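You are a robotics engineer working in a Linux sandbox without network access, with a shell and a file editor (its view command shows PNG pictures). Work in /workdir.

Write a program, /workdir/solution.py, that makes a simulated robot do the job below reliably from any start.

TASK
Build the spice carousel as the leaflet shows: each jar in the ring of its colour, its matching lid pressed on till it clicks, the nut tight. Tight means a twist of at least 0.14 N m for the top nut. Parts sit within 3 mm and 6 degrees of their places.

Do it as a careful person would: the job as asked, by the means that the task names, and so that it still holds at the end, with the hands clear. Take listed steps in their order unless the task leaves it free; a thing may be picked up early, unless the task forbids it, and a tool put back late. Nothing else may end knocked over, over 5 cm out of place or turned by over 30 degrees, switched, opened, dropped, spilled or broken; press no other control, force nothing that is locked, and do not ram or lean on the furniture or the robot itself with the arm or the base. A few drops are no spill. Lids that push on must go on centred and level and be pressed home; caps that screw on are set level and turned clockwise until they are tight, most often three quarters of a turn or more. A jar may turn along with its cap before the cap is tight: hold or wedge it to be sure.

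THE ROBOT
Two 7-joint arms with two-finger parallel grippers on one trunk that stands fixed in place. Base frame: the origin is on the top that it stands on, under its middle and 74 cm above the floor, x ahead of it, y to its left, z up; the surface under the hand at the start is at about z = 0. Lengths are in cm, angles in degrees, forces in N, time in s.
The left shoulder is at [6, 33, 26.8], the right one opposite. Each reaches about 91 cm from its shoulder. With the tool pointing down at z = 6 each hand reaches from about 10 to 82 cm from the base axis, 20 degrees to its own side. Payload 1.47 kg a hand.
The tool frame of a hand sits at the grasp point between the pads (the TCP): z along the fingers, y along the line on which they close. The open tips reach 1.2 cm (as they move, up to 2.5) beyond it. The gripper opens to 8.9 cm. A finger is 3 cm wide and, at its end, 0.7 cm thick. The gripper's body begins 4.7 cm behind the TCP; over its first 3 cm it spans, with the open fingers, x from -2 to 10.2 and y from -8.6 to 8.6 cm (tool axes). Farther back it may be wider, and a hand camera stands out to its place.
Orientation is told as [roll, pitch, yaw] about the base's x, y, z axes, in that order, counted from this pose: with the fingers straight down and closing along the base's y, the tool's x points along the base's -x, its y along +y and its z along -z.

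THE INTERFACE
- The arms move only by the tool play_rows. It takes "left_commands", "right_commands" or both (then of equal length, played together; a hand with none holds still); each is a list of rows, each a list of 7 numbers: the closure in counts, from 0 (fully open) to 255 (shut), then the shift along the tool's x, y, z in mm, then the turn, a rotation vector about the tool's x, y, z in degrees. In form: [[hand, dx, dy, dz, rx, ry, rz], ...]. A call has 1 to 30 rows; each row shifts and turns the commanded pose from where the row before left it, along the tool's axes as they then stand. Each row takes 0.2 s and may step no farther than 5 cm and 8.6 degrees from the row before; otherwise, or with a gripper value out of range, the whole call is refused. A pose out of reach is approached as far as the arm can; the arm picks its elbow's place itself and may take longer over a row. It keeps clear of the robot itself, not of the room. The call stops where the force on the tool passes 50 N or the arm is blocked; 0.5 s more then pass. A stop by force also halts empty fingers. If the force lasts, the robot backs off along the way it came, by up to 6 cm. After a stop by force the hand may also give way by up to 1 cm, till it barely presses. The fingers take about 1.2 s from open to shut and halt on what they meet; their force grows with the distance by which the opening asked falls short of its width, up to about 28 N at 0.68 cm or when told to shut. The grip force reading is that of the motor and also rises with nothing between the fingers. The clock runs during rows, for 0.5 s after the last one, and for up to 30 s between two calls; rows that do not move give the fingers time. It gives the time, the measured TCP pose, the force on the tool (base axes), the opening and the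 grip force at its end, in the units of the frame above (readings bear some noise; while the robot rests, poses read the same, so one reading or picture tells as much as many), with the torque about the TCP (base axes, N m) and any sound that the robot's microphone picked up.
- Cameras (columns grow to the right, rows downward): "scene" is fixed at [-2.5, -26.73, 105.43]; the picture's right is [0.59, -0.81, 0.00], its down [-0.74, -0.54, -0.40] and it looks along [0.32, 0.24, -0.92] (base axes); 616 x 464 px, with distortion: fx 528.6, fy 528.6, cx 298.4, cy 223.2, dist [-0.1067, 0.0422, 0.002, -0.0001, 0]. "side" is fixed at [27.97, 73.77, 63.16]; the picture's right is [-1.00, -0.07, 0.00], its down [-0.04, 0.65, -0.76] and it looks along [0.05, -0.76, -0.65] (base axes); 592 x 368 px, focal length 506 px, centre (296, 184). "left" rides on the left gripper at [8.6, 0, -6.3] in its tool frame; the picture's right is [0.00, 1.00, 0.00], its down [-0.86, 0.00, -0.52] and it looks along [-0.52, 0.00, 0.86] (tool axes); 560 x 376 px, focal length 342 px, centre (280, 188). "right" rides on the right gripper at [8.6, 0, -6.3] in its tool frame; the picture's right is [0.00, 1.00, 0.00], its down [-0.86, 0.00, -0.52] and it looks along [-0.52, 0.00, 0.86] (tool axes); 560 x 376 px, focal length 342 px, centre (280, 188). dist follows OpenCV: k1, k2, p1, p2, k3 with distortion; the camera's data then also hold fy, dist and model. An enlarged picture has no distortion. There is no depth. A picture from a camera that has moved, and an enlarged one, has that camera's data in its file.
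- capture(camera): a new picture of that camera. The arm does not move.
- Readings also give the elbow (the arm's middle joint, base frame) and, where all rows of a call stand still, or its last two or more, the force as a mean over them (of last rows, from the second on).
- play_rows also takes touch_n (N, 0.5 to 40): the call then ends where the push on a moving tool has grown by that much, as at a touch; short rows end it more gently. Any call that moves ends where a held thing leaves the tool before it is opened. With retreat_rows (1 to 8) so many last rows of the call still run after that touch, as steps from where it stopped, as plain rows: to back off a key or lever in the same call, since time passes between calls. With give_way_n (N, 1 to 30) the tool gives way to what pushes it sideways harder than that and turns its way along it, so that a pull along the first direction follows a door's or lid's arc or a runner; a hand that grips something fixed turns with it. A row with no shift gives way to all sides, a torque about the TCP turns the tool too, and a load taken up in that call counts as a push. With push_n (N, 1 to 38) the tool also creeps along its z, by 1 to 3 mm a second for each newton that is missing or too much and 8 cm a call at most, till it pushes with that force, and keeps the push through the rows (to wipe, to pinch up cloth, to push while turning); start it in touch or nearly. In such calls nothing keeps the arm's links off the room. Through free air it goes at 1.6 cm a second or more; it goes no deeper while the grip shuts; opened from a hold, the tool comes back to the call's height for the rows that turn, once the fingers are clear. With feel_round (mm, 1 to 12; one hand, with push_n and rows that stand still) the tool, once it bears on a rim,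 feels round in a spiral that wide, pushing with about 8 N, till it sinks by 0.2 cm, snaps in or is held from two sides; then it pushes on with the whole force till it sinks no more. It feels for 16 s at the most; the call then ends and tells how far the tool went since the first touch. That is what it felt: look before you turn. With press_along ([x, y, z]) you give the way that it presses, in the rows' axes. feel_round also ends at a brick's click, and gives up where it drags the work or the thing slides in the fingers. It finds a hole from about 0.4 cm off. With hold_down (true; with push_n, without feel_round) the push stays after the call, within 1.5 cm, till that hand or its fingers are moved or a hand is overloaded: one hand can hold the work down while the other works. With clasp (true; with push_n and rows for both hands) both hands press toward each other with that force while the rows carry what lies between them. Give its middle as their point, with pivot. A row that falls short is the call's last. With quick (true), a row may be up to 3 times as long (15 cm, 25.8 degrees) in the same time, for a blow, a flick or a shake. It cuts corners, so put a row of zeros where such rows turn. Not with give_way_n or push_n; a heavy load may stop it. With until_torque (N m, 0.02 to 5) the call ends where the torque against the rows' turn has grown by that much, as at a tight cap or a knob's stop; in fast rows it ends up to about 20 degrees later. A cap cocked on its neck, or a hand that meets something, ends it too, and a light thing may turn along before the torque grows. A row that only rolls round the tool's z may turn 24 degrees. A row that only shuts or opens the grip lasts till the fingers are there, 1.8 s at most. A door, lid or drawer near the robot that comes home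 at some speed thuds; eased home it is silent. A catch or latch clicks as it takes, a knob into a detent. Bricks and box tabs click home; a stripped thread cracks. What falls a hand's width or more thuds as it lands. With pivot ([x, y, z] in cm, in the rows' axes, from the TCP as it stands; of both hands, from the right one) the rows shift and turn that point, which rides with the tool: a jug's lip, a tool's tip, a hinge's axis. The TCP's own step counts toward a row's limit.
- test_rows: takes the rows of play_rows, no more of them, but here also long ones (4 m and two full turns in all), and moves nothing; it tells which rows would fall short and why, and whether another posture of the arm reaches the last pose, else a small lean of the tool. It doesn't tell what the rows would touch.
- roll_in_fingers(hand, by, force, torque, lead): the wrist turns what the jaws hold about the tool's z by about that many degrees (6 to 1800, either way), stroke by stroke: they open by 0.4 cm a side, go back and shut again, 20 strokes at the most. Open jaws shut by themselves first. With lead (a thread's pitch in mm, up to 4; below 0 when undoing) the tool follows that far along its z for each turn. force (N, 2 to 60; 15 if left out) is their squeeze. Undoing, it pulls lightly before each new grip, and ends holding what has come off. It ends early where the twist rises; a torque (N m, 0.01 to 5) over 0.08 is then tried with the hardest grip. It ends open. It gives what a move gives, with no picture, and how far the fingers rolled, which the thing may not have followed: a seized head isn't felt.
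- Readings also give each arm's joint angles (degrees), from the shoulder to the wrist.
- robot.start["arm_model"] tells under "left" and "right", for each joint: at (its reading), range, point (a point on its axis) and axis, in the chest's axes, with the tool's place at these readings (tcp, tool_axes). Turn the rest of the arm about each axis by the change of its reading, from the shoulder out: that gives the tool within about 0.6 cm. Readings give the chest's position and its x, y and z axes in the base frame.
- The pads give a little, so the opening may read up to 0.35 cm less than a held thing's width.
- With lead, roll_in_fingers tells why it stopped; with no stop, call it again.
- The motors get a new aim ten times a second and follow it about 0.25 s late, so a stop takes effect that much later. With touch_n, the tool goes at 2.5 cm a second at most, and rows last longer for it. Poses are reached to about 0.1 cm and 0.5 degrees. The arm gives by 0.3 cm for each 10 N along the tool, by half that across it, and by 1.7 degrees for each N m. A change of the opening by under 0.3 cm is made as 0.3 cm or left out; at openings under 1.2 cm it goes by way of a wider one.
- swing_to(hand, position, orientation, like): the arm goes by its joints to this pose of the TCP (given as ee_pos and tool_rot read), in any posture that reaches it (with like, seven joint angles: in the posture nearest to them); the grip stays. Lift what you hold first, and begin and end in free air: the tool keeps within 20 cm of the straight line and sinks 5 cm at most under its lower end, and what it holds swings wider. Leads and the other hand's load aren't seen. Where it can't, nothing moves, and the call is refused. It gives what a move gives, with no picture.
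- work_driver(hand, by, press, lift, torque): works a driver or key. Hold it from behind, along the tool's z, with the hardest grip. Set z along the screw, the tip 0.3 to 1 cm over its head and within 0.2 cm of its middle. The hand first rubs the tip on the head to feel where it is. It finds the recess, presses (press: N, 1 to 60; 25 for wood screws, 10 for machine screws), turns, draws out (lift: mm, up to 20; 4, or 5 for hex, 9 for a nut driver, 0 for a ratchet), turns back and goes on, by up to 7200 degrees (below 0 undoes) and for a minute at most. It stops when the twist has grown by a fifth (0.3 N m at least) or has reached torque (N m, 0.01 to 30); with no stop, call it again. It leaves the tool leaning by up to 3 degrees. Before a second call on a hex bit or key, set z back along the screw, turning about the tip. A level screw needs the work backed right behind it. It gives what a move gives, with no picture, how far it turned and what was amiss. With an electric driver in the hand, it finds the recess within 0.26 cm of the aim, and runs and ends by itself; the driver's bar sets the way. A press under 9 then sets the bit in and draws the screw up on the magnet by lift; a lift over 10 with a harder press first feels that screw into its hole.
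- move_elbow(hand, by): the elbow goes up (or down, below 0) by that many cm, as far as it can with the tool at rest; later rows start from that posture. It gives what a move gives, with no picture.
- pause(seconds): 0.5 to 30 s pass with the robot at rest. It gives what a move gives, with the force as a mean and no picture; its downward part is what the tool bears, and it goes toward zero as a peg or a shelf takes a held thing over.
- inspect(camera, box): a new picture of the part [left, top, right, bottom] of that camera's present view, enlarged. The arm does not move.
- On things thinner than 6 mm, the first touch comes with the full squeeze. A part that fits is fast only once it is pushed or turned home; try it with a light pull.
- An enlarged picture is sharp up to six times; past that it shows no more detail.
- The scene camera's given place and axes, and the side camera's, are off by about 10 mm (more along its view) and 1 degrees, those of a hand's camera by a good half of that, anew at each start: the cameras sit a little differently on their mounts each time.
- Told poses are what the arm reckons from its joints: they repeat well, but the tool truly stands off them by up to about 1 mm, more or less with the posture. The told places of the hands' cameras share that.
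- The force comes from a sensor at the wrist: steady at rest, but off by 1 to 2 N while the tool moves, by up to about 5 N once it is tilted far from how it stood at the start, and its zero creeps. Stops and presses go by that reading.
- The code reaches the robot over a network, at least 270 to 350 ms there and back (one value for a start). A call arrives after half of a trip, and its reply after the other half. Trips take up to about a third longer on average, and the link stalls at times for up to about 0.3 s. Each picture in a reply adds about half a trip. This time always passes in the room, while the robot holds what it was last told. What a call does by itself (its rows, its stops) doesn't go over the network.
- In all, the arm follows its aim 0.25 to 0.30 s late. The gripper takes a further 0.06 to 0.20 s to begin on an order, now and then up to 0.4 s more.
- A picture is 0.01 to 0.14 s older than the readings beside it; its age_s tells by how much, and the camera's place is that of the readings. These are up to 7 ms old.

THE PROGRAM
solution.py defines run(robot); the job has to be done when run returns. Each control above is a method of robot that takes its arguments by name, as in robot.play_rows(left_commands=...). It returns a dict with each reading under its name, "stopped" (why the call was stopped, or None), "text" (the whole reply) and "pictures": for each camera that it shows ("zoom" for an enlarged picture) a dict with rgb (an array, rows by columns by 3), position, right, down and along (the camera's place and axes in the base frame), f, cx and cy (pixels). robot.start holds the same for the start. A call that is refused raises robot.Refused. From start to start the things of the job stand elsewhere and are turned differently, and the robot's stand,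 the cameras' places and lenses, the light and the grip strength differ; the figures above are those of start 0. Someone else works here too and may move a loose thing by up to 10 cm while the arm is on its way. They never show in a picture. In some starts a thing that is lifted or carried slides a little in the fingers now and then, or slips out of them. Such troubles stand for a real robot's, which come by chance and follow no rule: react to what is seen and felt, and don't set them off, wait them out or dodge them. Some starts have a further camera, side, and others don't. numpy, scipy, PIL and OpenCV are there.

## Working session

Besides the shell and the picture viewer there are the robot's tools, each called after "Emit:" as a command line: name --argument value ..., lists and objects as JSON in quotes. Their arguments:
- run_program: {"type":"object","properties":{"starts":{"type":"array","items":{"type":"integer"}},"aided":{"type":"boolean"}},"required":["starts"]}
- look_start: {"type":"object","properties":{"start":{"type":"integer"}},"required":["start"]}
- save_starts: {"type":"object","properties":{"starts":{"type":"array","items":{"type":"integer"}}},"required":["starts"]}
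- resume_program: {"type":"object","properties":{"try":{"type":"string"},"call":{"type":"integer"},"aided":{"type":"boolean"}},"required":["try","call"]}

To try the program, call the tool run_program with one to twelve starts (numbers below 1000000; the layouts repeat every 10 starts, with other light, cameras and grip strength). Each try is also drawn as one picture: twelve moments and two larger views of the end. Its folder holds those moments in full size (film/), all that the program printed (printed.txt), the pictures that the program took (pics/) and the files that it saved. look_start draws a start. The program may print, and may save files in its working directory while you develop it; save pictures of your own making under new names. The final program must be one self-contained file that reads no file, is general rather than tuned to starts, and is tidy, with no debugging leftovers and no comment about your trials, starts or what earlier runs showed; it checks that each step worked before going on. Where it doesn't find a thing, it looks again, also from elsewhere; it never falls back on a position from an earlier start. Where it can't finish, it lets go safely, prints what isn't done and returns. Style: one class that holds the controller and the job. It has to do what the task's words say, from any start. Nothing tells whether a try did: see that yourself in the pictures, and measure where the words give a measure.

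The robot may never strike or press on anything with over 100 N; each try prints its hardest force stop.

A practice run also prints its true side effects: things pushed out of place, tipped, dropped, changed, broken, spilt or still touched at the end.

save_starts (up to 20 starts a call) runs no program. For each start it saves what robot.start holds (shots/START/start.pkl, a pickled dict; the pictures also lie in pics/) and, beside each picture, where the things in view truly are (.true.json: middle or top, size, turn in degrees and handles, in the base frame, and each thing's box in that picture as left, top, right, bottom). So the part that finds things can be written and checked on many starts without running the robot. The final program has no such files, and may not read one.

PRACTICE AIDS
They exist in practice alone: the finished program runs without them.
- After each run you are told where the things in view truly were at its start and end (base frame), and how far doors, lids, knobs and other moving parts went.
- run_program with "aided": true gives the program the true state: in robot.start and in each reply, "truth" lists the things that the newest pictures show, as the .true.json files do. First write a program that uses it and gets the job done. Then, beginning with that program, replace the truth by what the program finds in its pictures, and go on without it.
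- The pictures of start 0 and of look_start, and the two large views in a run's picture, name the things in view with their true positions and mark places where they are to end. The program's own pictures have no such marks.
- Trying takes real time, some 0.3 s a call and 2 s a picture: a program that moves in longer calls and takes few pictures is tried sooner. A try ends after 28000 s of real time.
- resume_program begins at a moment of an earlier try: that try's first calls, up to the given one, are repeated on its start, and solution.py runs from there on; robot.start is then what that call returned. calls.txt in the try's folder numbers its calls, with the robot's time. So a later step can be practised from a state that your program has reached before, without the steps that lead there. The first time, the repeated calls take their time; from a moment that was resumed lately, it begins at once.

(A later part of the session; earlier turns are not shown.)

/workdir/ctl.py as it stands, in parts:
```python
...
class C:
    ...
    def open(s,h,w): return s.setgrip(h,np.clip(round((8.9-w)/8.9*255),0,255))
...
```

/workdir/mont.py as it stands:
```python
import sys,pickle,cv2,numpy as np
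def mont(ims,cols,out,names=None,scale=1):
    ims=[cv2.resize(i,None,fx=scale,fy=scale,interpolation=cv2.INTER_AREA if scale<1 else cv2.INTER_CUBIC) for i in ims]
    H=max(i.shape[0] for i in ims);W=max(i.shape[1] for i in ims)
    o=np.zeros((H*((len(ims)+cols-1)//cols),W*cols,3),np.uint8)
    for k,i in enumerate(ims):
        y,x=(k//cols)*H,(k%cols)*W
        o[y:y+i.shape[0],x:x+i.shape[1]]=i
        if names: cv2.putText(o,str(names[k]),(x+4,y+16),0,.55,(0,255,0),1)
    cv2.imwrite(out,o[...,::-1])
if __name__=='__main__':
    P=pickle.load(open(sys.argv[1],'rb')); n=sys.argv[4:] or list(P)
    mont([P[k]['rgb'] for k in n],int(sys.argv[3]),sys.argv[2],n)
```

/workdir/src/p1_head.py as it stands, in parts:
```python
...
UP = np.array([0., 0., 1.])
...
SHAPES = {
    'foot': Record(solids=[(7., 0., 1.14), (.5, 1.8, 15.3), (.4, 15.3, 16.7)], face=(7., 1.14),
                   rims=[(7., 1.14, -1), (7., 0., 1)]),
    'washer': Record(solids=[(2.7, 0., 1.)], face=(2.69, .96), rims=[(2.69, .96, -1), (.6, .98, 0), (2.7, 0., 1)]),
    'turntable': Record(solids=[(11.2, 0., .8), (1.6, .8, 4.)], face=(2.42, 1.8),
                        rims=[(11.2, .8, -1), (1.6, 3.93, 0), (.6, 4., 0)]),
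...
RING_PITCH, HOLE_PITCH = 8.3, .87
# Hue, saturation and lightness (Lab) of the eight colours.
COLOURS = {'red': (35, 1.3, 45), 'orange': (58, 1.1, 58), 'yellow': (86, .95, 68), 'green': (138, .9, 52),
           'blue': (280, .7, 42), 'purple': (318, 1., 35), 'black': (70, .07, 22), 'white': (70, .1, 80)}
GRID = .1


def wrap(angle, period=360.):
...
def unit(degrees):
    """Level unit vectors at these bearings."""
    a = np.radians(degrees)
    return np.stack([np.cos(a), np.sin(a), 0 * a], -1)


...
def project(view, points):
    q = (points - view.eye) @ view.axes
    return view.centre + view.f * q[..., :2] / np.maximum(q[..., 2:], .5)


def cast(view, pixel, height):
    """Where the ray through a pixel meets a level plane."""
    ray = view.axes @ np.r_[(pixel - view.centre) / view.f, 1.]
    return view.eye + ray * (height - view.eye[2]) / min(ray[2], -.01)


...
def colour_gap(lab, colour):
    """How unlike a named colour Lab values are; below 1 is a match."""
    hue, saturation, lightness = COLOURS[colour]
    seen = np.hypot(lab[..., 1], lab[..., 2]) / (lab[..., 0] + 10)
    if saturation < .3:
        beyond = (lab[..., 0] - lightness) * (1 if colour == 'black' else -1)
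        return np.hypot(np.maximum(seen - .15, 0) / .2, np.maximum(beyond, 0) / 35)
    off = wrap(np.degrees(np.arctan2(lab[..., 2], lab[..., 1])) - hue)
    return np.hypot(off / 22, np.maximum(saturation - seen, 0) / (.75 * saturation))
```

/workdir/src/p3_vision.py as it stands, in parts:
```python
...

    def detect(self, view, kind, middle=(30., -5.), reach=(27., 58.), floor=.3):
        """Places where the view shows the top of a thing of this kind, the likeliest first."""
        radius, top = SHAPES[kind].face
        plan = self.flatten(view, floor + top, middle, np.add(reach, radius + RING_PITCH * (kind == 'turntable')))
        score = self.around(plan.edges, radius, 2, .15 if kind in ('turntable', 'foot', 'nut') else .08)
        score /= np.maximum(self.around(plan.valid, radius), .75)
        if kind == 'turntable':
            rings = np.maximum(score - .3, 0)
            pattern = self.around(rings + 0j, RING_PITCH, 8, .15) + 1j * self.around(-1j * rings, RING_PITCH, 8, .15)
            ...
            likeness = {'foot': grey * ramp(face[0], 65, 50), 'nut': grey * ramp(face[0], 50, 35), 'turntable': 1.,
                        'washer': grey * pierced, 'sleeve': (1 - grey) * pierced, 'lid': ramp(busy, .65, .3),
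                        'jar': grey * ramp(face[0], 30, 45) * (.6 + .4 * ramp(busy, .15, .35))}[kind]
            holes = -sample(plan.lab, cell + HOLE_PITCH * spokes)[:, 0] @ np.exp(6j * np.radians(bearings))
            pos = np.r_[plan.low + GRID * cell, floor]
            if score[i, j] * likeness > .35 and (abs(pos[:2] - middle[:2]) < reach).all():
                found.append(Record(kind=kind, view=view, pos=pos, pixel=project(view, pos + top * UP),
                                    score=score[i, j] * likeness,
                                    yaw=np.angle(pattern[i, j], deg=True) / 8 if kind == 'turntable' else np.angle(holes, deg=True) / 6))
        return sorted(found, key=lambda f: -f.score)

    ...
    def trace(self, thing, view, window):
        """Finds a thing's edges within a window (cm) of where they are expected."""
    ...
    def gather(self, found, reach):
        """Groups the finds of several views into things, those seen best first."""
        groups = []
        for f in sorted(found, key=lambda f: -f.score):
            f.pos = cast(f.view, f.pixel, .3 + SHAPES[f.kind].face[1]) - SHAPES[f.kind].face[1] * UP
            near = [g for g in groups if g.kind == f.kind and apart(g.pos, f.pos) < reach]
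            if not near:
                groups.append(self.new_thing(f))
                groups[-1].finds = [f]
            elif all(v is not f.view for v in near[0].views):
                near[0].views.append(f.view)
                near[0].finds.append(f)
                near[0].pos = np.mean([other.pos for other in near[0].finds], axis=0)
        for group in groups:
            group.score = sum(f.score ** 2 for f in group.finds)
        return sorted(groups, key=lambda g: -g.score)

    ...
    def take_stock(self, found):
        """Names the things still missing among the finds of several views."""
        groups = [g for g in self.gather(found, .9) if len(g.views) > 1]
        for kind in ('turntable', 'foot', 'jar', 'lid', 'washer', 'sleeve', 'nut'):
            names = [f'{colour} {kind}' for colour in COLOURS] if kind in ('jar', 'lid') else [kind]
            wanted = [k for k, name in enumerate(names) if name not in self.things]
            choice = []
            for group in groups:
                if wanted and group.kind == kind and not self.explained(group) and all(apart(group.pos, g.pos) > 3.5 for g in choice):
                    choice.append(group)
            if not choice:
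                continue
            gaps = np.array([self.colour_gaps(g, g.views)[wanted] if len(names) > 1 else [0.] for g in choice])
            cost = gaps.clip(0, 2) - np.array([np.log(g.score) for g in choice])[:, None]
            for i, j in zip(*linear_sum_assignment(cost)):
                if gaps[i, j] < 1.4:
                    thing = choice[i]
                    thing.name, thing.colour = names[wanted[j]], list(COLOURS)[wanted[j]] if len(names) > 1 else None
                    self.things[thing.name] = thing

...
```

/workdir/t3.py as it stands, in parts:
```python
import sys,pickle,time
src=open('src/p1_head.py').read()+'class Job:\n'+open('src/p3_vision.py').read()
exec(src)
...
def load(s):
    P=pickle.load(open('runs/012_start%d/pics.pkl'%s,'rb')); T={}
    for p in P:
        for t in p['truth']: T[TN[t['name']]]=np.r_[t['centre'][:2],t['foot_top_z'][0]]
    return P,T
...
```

View /workdir/view/a.png

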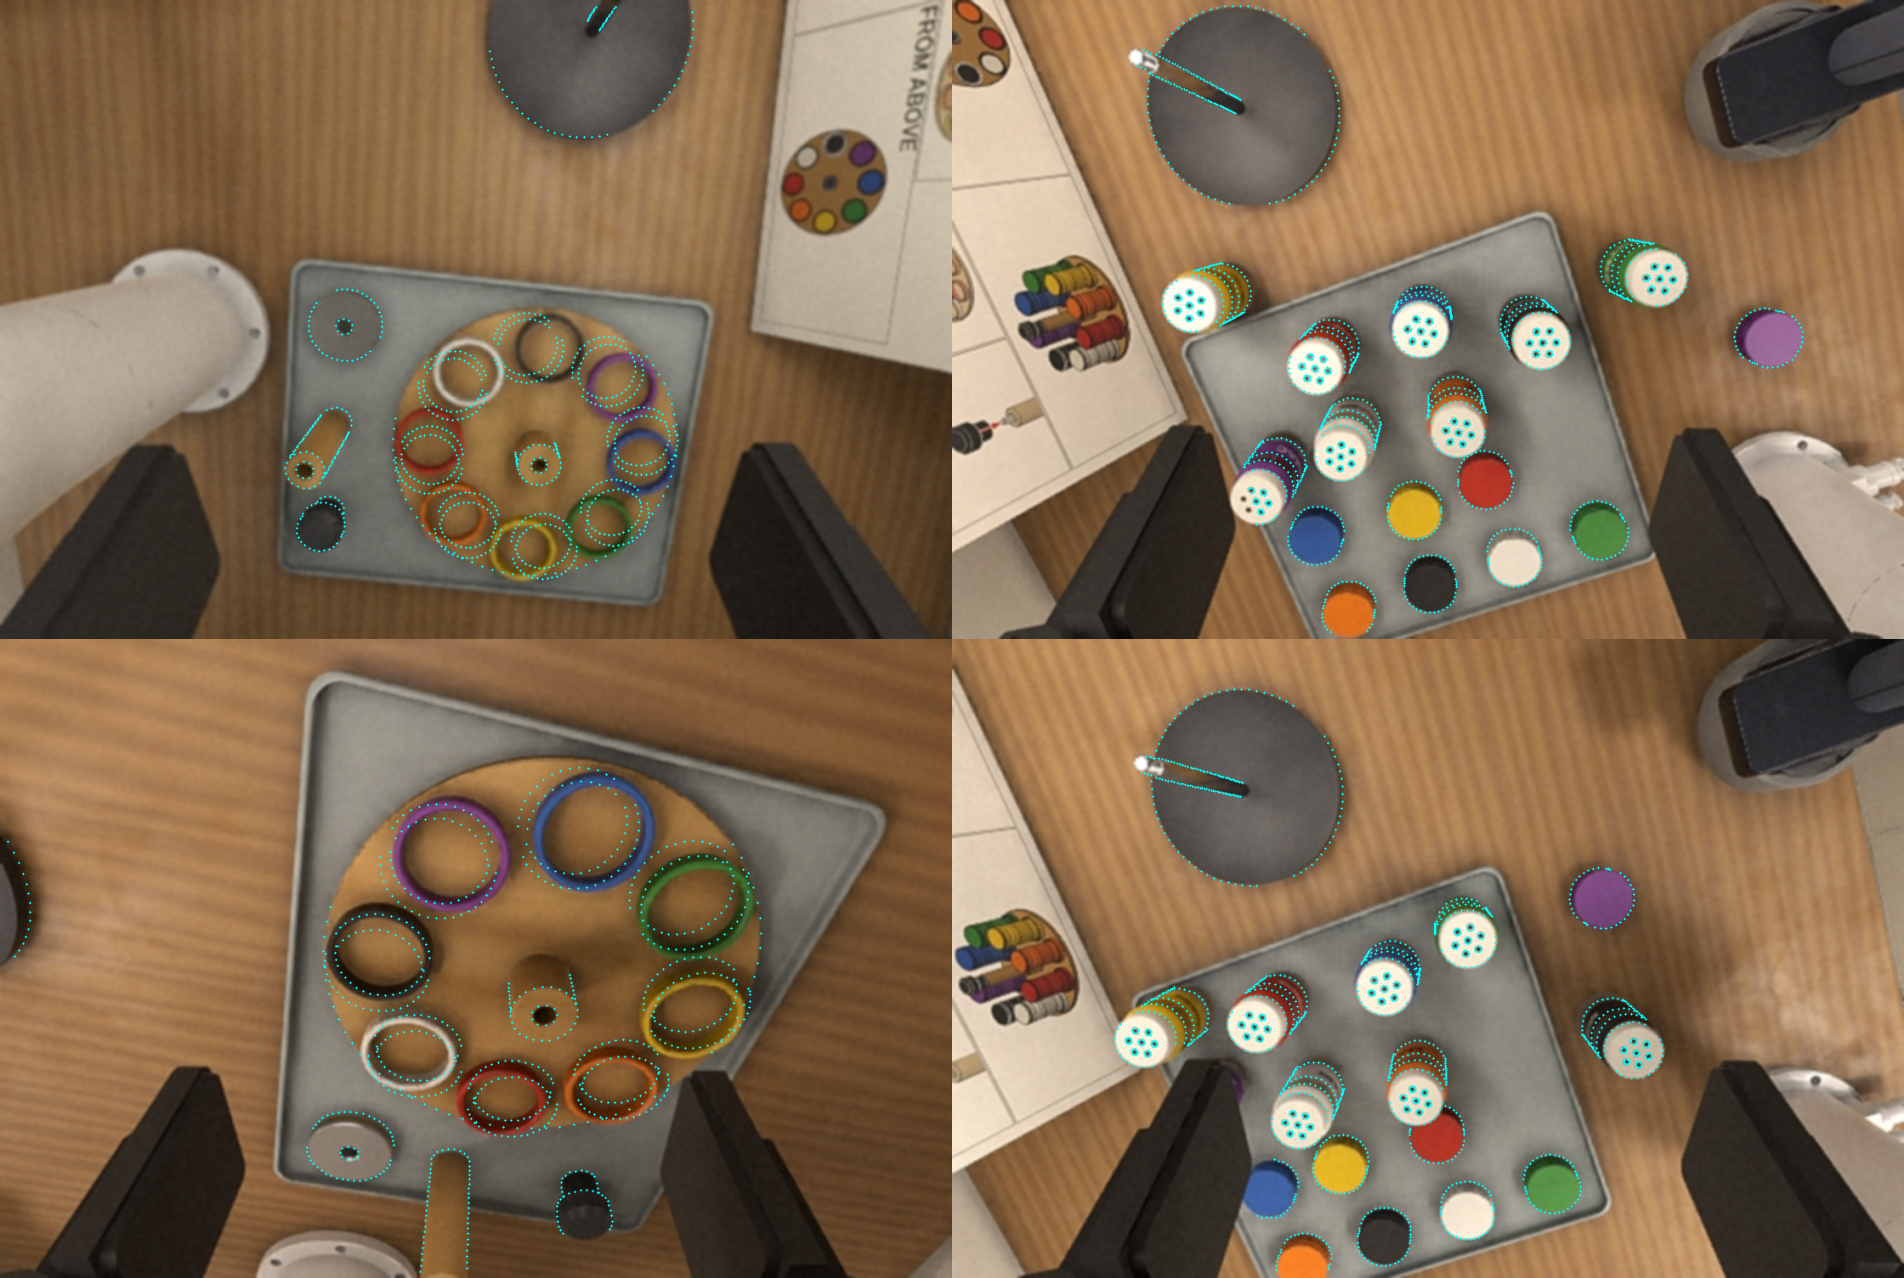

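```bash
cd /workdir && python3 - <<'E'
s=open('src/p3_vision.py').read()
s=s.replace("yaw=np.angle(pattern[i, j], deg=True) / 8 if kind == 'turntable' else np.angle(holes, deg=True) / 6))","yaw=-np.angle(pattern[i, j], deg=True) / 8 if kind == 'turntable' else np.angle(holes, deg=True) / 6))")
s=s.replace("""            f.pos = cast(f.view, f.pixel, .3 + SHAPES[f.kind].face[1]) - SHAPES[f.kind].face[1] * UP
""","""            top = SHAPES[f.kind].face[1]
            f.pos = cast(f.view, f.pixel, top + (0. if f.kind == 'foot' else FLOOR)) - top * UP
""").replace("floor=.3):","floor=FLOOR):").replace("middle=(30., -5.), reach=(27., 58.)","middle=(27., -5.), reach=(29., 60.)").replace("if gaps[i, j] < 1.4:","if gaps[i, j] < 1.:")
open('src/p3_vision.py','w').write(s)
s=open('src/p1_head.py').read()
s=s.replace("GRID = .1\n","GRID = .1\nFLOOR = .25  # Things stand on the table or on a tray, 0.4 above it.\n")
s=s.replace("""{'red': (35, 1.3, 45), 'orange': (58, 1.1, 58), 'yellow': (86, .95, 68), 'green': (138, .9, 52),
           'blue': (280, .7, 42), 'purple': (318, 1., 35), 'black': (70, .07, 22), 'white': (70, .1, 80)}""","""{'red': (37, 1., 45), 'orange': (56, .9, 55), 'yellow': (86, .75, 68), 'green': (134, .7, 45),
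           'blue': (281, .55, 35), 'purple': (324, .7, 35), 'black': (70, .15, 28), 'white': (80, .15, 65)}""")
s=s.replace("np.maximum(seen - .15, 0) / .2, np.maximum(beyond, 0) / 35)","np.maximum(seen - saturation, 0) / .3, np.maximum(beyond, 0) / 30)").replace("(.75 * saturation)","(.65 * saturation)")
open('src/p1_head.py','w').write(s)
E
python3 t3.py | cut -c1-700
cat > t5.py <<'E'
# per-rim residuals (radial and vertical), pooled over fits
from t4 import *
import collections
acc=collections.defaultdict(list)
for s in (2,13,6,17,5,14):
    j=Job(); j.things,j.mount,j.rings,T=pickle.load(open('/tmp/j%d.pkl'%s,'rb'))
    for n,t in j.things.items():
        acc[t.kind,'swell'].append(t.swell); acc[t.kind,'z'].append(t.pos[2]-(T[n][2] if n in T else 0.4*(t.pos[2]>.25)))
        t.swell=0; t.pos[2]=T[n][2] if n in T else 0.4*(t.pos[2]>.25)
        for v in t.views:
            m=j.trace(t,v,.19); acc[t.kind,'match'].append(m.match)
            W=t.pos+m.points@t.rot.T; u=project(v,W); r=(m.normal*(m.pixels-u)).sum(1)
            dr=(m.normal*(project(v,W+.01*m.out@t.rot.T)-u)).sum(1)*100; dz=(m.normal*(project(v,W+.01*UP)-u)).sum(1)*100
            sil=np.abs(dz)<1e-3
            rad=np.round(np.linalg.norm(m.points[:,:2],axis=1),2) if t.kind!='turntable' else np.round([(np.linalg.norm(p[:2]) if abs(p[0]*o[1]-p[1]*o[0])<1e-6 and (np.linalg.norm(p[:2])>11 or np.linalg.norm(p[:2])<2) else min(np.linalg.norm(p[:2]-RING_PITCH*unit(45*k)[:2]) for k in range(8))) for p,o in zip(m.points,m.out)],2)
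            for i in range(len(r)):
                key=(t.kind,'sil %.2f'%rad[i]) if sil[i] else (t.kind,'%.2f %.2f'%(rad[i] if not(t.kind=='jar' and rad[i]<1.2) else .21,m.points[i,2]))
                acc[key].append((r[i],dr[i],dz[i],m.weight[i]))
for k,a in sorted(acc.items()):
    a=np.array(a)
    if a.ndim==1: print(k,np.percentile(a,[5,50,95]).round(3)); continue
    w=a[:,3].copy(); x=np.zeros(2)
    for _ in range(10):
        ww=w/(1+((a[:,0]-a[:,1:3]@x)/.5)**2); x=np.linalg.solve((a[:,1:3].T*ww)@a[:,1:3]+np.eye(2)*30,(a[:,1:3].T*ww)@a[:,0])
    print(k,len(a),'dr,dz',x.round(3),'w %.2f mad %.2f -> %.2f'%(w.mean(),np.median(abs(a[:,0])),np.median(abs(a[:,0]-a[:,1:3]@x))))
E
python3 t5.py
```

```text
2 250 21 t 6.5 1.2 [-0.17  0.21 -1.14 -0.15 -0.68 -0.01  0.15] [ 0.36  0.28  0.77 -0.11  0.09  0.4   0.45] [180, 225, 270, 315, 0, 45, 90, 135]
    turntable[-0.14,-0.03,0.02]5 foot[0.01,0.08,0.03]6 black jar[0.14,0.06,-0.01]6 blue jar[0.13,0.04,-0.02]5 orange jar[0.16,0.05,0.0]5 red jar[0.13,0.02,0.01]5 yellow jar[0.1,-0.05,0.05]4 white jar[0.18,0.02,0.05]4 green jar[0.13,0.08,-0.06]3 purple jar[0.17,0.01,0.05]3 yellow lid[0.2,0.03,-0.01]5 red lid[0.19,0.05,-0.03]5 orange lid[0.23,0.03,-0.03]5 blue lid[44.2,22.3,0.4]5 green lid[21.4,30.0,0.3]5 white lid[29.0,30.0,0.3]5 black lid[36.7,30.0,0.2]4 purple lid[3.9,18.6,0.1]2 washer[-0.02,0.08,0.11]5 sleeve[-0.1,0.08,-0.07]3 nut[-0.14,0.04,0.04]3
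13 209 17 t 6.4 0.9 [ 0.02 -0.48 -0.33  0.29 -0.68  0.19  0.45] [-0.27 -0.35  0.94 -0.34  0.42 -0.15  0.04] [180, 225, 270, 315, 0, 45, 90, 135]
    turntable[0.08,-0.01,-0.01]5 foot[0.12,-0.01,0.03]5 blue jar[0.01,-0.01,-0.04]5 green jar[-0.01,-0.01,-0.06]5 red jar[0.02,-0.0,0.01]5 orange jar[0.0,0.0,-0.06]5 black jar[-0.03,-0.06,0.01]3 purple jar[0.03,0.0,-0.03]3 white jar[0.02,0.01,0.01]3 yellow jar[0.04,-0.01,0.02]2 purple lid[18.7,32.3,-0.2]4 yellow lid[0.01,0.03,-0.1]4 red lid[0.01,0.02,-0.09]4 white lid[33.8,39.9,0.3]3 green lid[26.2,39.9,0.3]2 black lid[23.5,-40.0,0.1]4 washer[0.03,-0.01,-0.05]5
6 247 20 t 6.2 1.0 [ 0.44  0.26  0.73  0.11 -0.7   0.34  0.03] [ 0.63 -0.52 -0.87 -0.08 -0.43  0.59  0.09] [180, 225, 270, 315, 0, 45, 90, 135]
    turntable[0.03,0.1,-0.02]4 foot[0.08,0.13,0.02]5 blue jar[0.09,0.02,-0.03]6 orange jar[0.11,0.07,0.1]6 green jar[0.08,-0.0,-0.04]5 white jar[0.09,0.05,0.03]4 red jar[0.1,0.04,-0.03]3 black jar[0.18,-0.06,-0.02]4 yellow jar[0.08,0.08,0.05]2 red lid[0.07,0.0,-0.02]5 green lid[26.2,29.9,0.4]5 yellow lid[0.08,0.04,-0.01]5 purple lid[19.5,23.2,-0.1]5 white lid[33.8,29.9,0.3]4 black lid[41.4,29.9,0.4]5 blue lid[49.0,22.3,0.4]4 orange lid[0.01,0.05,-0.03]2 washer[-0.04,0.13,-0.23]4 sleeve[-0.02,0.19,-0.25]3 nut[0.01,0.14,-0.09]5
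17 193 21 t 5.9 0.9 [-0.06  0.08  0.   -0.21 -0.55 -0.51 -0.07] [ 0.1  -0.21 -0.3  -0.72 -0.11  0.39  0.13] [180, 225, 270, 315, 0, 45, 90, 135]
    turntable[0.03,0.04,-0.09]4 foot[-0.03,-0.0,0.01]6 orange jar[-0.04,-0.08,0.03]5 green jar[-0.05,-0.09,0.03]5 blue jar[-0.02,-0.08,0.07]4 red jar[-0.03,-0.06,0.03]4 white jar[-0.04,-0.07,0.04]4 black jar[-0.02,-0.17,0.05]2 purple jar[-0.04,-0.05,0.03]2 yellow jar[-0.03,-0.03,0.03]2 red lid[-0.06,-0.1,0.04]5 green lid[26.1,29.8,0.4]5 white lid[33.7,29.8,0.3]4 blue lid[48.9,22.2,0.4]4 black lid[41.3,29.8,0.4]5 orange lid[-0.08,-0.07,0.03]4 purple lid[6.1,16.5,0.0]2 yellow lid[-0.05,-0.07,-0.0]3 washer[0.02,0.03,-0.11]6 sleeve[-0.03,0.04,-0.23]2 nut[0.03,0.05,-0.08]5
5 200 21 t 5.9 1.0 [-0.68  0.37 -0.57 -0.31 -0.65  0.02  0.19] [ 0.53  0.12 -0.94 -0.25 -0.13 -0.18  0.26] [180, 225, 270, 315, 0, 45, 90, 135]
    turntable[-0.13,0.11,-0.07]5 foot[-0.01,0.08,0.01]4 blue jar[0.08,-0.01,0.04]6 green jar[0.1,0.01,0.07]5 orange jar[0.08,-0.03,0.04]5 white jar[0.07,-0.02,0.06]5 red jar[0.06,-0.01,0.05]4 black jar[0.11,0.01,0.05]4 yellow jar[0.07,-0.03,0.06]3 purple jar[0.06,-0.02,0.07]2 yellow lid[0.07,-0.03,0.05]5 green lid[26.3,29.9,0.4]5 red lid[0.09,-0.04,0.03]5 purple lid[15.3,8.2,0.0]4 white lid[33.9,29.9,0.4]4 blue lid[49.1,22.3,0.5]4 orange lid[0.04,-0.05,0.06]4 black lid[41.5,29.8,0.4]5 washer[0.06,0.11,-0.03]5 sleeve[-0.12,0.16,-0.2]4 nut[-0.12,0.2,-0.04]4
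14 259 20 t 5.7 0.9 [-0.21  0.16  1.16 -0.15 -0.11 -0.09  0.04] [-0.27  0.01  0.52 -0.13 -0.27  0.08  0.11] [180, 225, 270, 315, 0, 45, 90, 135]
    turntable[-0.04,-0.12,0.04]4 foot[-0.07,-0.12,0.03]5 blue jar[-0.12,0.06,0.03]6 orange jar[-0.13,0.0,-0.09]5 red jar[-0.12,0.06,0.01]4 white jar[-0.12,0.07,0.03]4 black jar[-0.2,0.13,0.04]3 yellow jar[-0.11,0.06,0.0]2 purple jar[-0.1,0.06,0.0]2 purple lid[28.5,15.4,0.4]6 yellow lid[-0.12,0.07,0.04]5 red lid[-0.12,0.08,0.05]5 green lid[26.1,30.0,0.5]5 blue lid[48.9,22.4,0.4]4 black lid[41.3,30.0,0.4]5 white lid[33.7,30.0,0.5]4 orange lid[-0.1,0.05,0.03]2 washer[-0.01,-0.17,0.16]6 sleeve[-0.12,-0.13,0.01]4 nut[-0.02,-0.13,0.08]5
('foot', '7.00 0.00') 711 dr,dz [-0.01  0.29] w 0.98 mad 0.80 -> 0.33
('foot', '7.00 1.14') 1165 dr,dz [-0.01  0.02] w 1.00 mad 0.31 -> 0.28
('foot', 'match') [0.61 0.8  0.95]
('foot', 'sil 0.40') 117 dr,dz [-0.01 -0.  ] w 0.98 mad 0.45 -> 0.44
('foot', 'sil 0.50') 1876 dr,dz [-0.01 -0.  ] w 0.97 mad 0.31 -> 0.30
('foot', 'swell') [-0.03 -0.02 -0.02]
('foot', 'z') [0.01 0.02 0.03]
('jar', '0.21 8.05') 10152 dr,dz [-0.04 -0.01] w 0.98 mad 0.47 -> 0.27
('jar', '1.80 8.05') 2458 dr,dz [ 0.06 -0.11] w 1.00 mad 0.31 -> 0.23
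('jar', '1.87 6.93') 2118 dr,dz [0.04 0.  ] w 0.99 mad 0.40 -> 0.24
('jar', '2.10 5.80') 2362 dr,dz [0.05 0.34] w 0.96 mad 0.59 -> 0.25
('jar', '2.15 1.80') 2358 dr,dz [0.01 0.46] w 0.93 mad 0.84 -> 0.39
('jar', '2.15 4.60') 2409 dr,dz [0.04 0.39] w 0.92 mad 1.07 -> 0.49
('jar', 'match') [0.54 0.75 0.88]
('jar', 'sil 2.15') 5646 dr,dz [-0.02  0.  ] w 0.98 mad 0.35 -> 0.33
('jar', 'swell') [-0.04 -0.03 -0.01]
('jar', 'z') [-0.06  0.03  0.07]
('lid', '2.23 1.58') 3302 dr,dz [-0.01 -0.09] w 0.99 mad 0.35 -> 0.17
('lid', '2.25 0.00') 2669 dr,dz [-0.07 -0.01] w 0.93 mad 0.58 -> 0.22
('lid', 'match') [0.57 0.87 1.  ]
('lid', 'sil 2.25') 1522 dr,dz [-0.03  0.  ] w 0.98 mad 0.27 -> 0.19
('lid', 'swell') [-0.06 -0.04 -0.02]
('lid', 'z') [-0.1   0.    0.12]
('nut', '1.20 0.00') 159 dr,dz [-0.02  0.05] w 0.99 mad 0.39 -> 0.24
('nut', '1.70 1.90') 260 dr,dz [ 0.03 -0.06] w 0.88 mad 0.50 -> 0.36
('nut', '1.72 3.10') 234 dr,dz [ 0.01 -0.05] w 0.98 mad 0.30 -> 0.28
('nut', 'match') [0.63 0.87 0.93]
('nut', 'sil 1.20') 30 dr,dz [-0.05 -0.  ] w 0.89 mad 0.61 -> 0.34
('nut', 'sil 1.72') 132 dr,dz [0.04 0.  ] w 0.99 mad 0.41 -> 0.24
('nut', 'swell') [-0.    0.01  0.02]
('nut', 'z') [-0.09 -0.04  0.07]
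('sleeve', '0.58 8.45') 142 dr,dz [-0.05 -0.16] w 0.98 mad 0.71 -> 0.37
('sleeve', '1.28 8.43') 312 dr,dz [-0.   -0.16] w 0.98 mad 0.67 -> 0.43
('sleeve', '1.30 0.00') 139 dr,dz [-0.04  0.05] w 0.82 mad 0.49 -> 0.28
('sleeve', 'match') [0.66 0.8  0.89]
('sleeve', 'sil 1.30') 730 dr,dz [0. 0.] w 0.98 mad 0.20 -> 0.20
('sleeve', 'swell') [-0.02  0.    0.  ]
('sleeve', 'z') [-0.24 -0.2  -0.01]
('turntable', '0.60 4.00') 220 dr,dz [-0.07 -0.09] w 1.00 mad 0.78 -> 0.24
('turntable', '1.60 3.93') 604 dr,dz [-0.03 -0.07] w 0.95 mad 0.43 -> 0.28
('turntable', '11.20 0.80') 1290 dr,dz [-0.05 -0.09] w 0.96 mad 0.83 -> 0.42
('turntable', '2.24 1.80') 2484 dr,dz [-0.01 -0.02] w 1.00 mad 0.24 -> 0.23
('turntable', '2.30 0.80') 3256 dr,dz [-0.02  0.  ] w 0.98 mad 0.42 -> 0.37
('turntable', '2.56 0.80') 2835 dr,dz [0. 0.] w 0.98 mad 0.31 -> 0.31
('turntable', '2.61 1.80') 3720 dr,dz [-0.   -0.04] w 1.00 mad 0.28 -> 0.24
('turntable', 'match') [0.78 0.85 0.9 ]
('turntable', 'sil 1.60') 397 dr,dz [-0.04 -0.  ] w 0.86 mad 0.54 -> 0.49
('turntable', 'swell') [-0.02 -0.01 -0.01]
('turntable', 'z') [-0.08 -0.02  0.04]
('washer', '0.60 0.98') 279 dr,dz [-0.04 -0.11] w 1.00 mad 0.58 -> 0.42
('washer', '2.69 0.96') 679 dr,dz [-0.07  0.02] w 0.93 mad 0.61 -> 0.47
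('washer', '2.70 0.00') 540 dr,dz [-0.    0.14] w 0.98 mad 0.52 -> 0.53
('washer', 'match') [0.33 0.67 0.9 ]
('washer', 'swell') [-0.08 -0.05 -0.04]
('washer', 'z') [-0.2  -0.04  0.14]
```

```bash
cd /workdir && ls && ls src runs && cat src/p1_head.py
```

```text
ctl.py
geo.py
k0.npy
m1.py
m2.py
mont.py
pics
pr.sh
runs
shots
solution.py
src
start0
t1.py
t2.py
t3.py
t4.py
t5.py
view
runs:
002_start0
003_start0
004_start0
005_start0
006_start0
007_start0
008_start0
009_start0
010_start0
011_start0
012_start13
012_start14
012_start17
012_start2
012_start5
012_start6

src:
collect.py
p1_head.py
p3_vision.py
vis.py
"""Builds the spice carousel in the leaflet's order: washer, turntable, sleeve, nut, jars, lids.

Lengths are in cm and angles in degrees. A pose is [x, y, z, roll, tilt, yaw] of a TCP in the base frame;
a thing's pos is the middle of its underside. Everything is found with the two hand cameras.
"""
from itertools import product
from types import SimpleNamespace as Record

import cv2
import numpy as np
from scipy.ndimage import maximum_filter
from scipy.optimize import linear_sum_assignment
from scipy.spatial.transform import Rotation

# The robot.
SIDE = {'left': 1, 'right': -1}
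OTHER = {'left': 'right', 'right': 'left'}
SHOULDER = {'left': np.array([6., 33., 26.8]), 'right': np.array([6., -33., 26.8])}
LENS, GAZE = np.array([8.6, 0., -6.3]), np.array([-.516, 0., .857])
WIDEST = 8.88
STANDS = [(6., y, r, 0., top) for y in (-33., 33.) for r, top in ((6.4, 1.2), (4.8, 22.))] + [(0., 0., 6.2, 0., 100.)]
UP = np.array([0., 0., 1.])

# The parts. solids: (radius, bottom, top). rims: circles that show as edges, (radius, height, side), where
# side 1 is the half that faces the camera, -1 the other half and 0 both. face: the circle that is searched for.
SHAPES = {
    'foot': Record(solids=[(7., 0., 1.14), (.5, 1.8, 15.3), (.4, 15.3, 16.7)], face=(7., 1.14),
                   rims=[(7., 1.14, -1), (7., 0., 1)]),
    'washer': Record(solids=[(2.7, 0., 1.)], face=(2.69, .96), rims=[(2.69, .96, -1), (.6, .98, 0), (2.7, 0., 1)]),
    'turntable': Record(solids=[(11.2, 0., .8), (1.6, .8, 4.)], face=(2.42, 1.8),
                        rims=[(11.2, .8, -1), (1.6, 3.93, 0), (.6, 4., 0)]),
    'ring': Record(solids=[], rims=[(2.61, 1.8, -1), (2.56, .8, 1), (2.24, 1.8, 1), (2.3, .8, -1)]),
    'sleeve': Record(solids=[(1.3, 0., 8.45)], face=(1.28, 8.45), rims=[(1.28, 8.43, 0), (.58, 8.45, 0), (1.3, 0., 1)]),
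    'nut': Record(solids=[(1.2, 0., 1.8), (1.72, 1.8, 3.3)], face=(1.72, 2.9),
                  rims=[(1.72, 3.1, -1), (1.7, 1.9, 1), (1.2, 0., 1)]),
    'jar': Record(solids=[(2.15, 0., 5.8), (2.05, 5.8, 6.9), (1.83, 6.9, 8.05)], face=(1.8, 8.05),
                  rims=[(1.8, 8.05, -1), (1.87, 6.93, 1), (2.1, 5.8, 1), (2.15, 4.6, 1), (2.15, 1.8, 1)]),
    'hole': Record(solids=[], rims=[(.21, 8.05, 0)]),
    'lid': Record(solids=[(2.25, 0., 1.6)], face=(2.23, 1.6), rims=[(2.23, 1.58, -1), (2.25, 0., 1)]),
}
RING_PITCH, HOLE_PITCH = 8.3, .87
# Hue, saturation and lightness (Lab) of the eight colours.
COLOURS = {'red': (37, 1., 45), 'orange': (56, .9, 55), 'yellow': (86, .75, 68), 'green': (134, .7, 45),
           'blue': (281, .55, 35), 'purple': (324, .7, 35), 'black': (70, .15, 28), 'white': (80, .15, 65)}
GRID = .1
FLOOR = .25  # Things stand on the table or on a tray, 0.4 above it.


def wrap(angle, period=360.):
    return (angle + period / 2) % period - period / 2


def unit(degrees):
    """Level unit vectors at these bearings."""
    a = np.radians(degrees)
    return np.stack([np.cos(a), np.sin(a), 0 * a], -1)


def turn(vector):
    return Rotation.from_rotvec(vector, degrees=True).as_matrix()


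def ramp(value, zero, one):
    return np.clip((value - zero) / (one - zero), 0, 1)


def apart(a, b):
    """Distance as seen from above."""
    return np.linalg.norm(np.asarray(a)[..., :2] - np.asarray(b)[..., :2], axis=-1)


def bearing(origin, point):
    return np.degrees(np.arctan2(point[..., 1] - origin[1], point[..., 0] - origin[0]))


def axes_of(pose):
    return Rotation.from_euler('xyz', pose[..., 3:], degrees=True).as_matrix() @ np.diag([-1., 1., -1.])


def tip_depth(opening):
    """How far the fingertips reach beyond the TCP."""
    return np.sqrt(5.5 ** 2 - (opening / 2 - .9) ** 2) - 2.99


def project(view, points):
    q = (points - view.eye) @ view.axes
    return view.centre + view.f * q[..., :2] / np.maximum(q[..., 2:], .5)


def cast(view, pixel, height):
    """Where the ray through a pixel meets a level plane."""
    ray = view.axes @ np.r_[(pixel - view.centre) / view.f, 1.]
    return view.eye + ray * (height - view.eye[2]) / min(ray[2], -.01)


def sample(image, pixels):
    flat = pixels.reshape(-1, 2).astype(np.float32)
    values = cv2.remap(image, np.resize(flat, (len(flat) // 1000 + 1, 1000, 2)), None, cv2.INTER_LINEAR)
    return values.reshape((-1,) + image.shape[2:])[:len(flat)].reshape(pixels.shape[:-1] + image.shape[2:])


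def hidden(points, eye, cylinders):
    """Which points the upright cylinders (x, y, radius, bottom, top) hide from the eye."""
    c = np.reshape(cylinders, (1, -1, 5))
    ray = (eye - points)[:, None]
    rise = np.where(abs(ray[..., 2]) < 1e-6, 1e-6, ray[..., 2])
    first, last = np.sort([(c[..., 3] + .1 - points[:, 2:]) / rise, (c[..., 4] - .1 - points[:, 2:]) / rise], 0).clip(0, 1)
    off = c[..., :2] - points[:, None, :2]
    t = ((off * ray[..., :2]).sum(-1) / ((ray[..., :2] ** 2).sum(-1) + 1e-9)).clip(first, last)
    return ((last > first) & (apart(t[..., None] * ray, off) < c[..., 2] - .1)).any(1)


def colour_gap(lab, colour):
    """How unlike a named colour Lab values are; below 1 is a match."""
    hue, saturation, lightness = COLOURS[colour]
    seen = np.hypot(lab[..., 1], lab[..., 2]) / (lab[..., 0] + 10)
    if saturation < .3:
        beyond = (lab[..., 0] - lightness) * (1 if colour == 'black' else -1)
        return np.hypot(np.maximum(seen - saturation, 0) / .3, np.maximum(beyond, 0) / 30)
    off = wrap(np.degrees(np.arctan2(lab[..., 2], lab[..., 1])) - hue)
    return np.hypot(off / 22, np.maximum(saturation - seen, 0) / (.65 * saturation))
```

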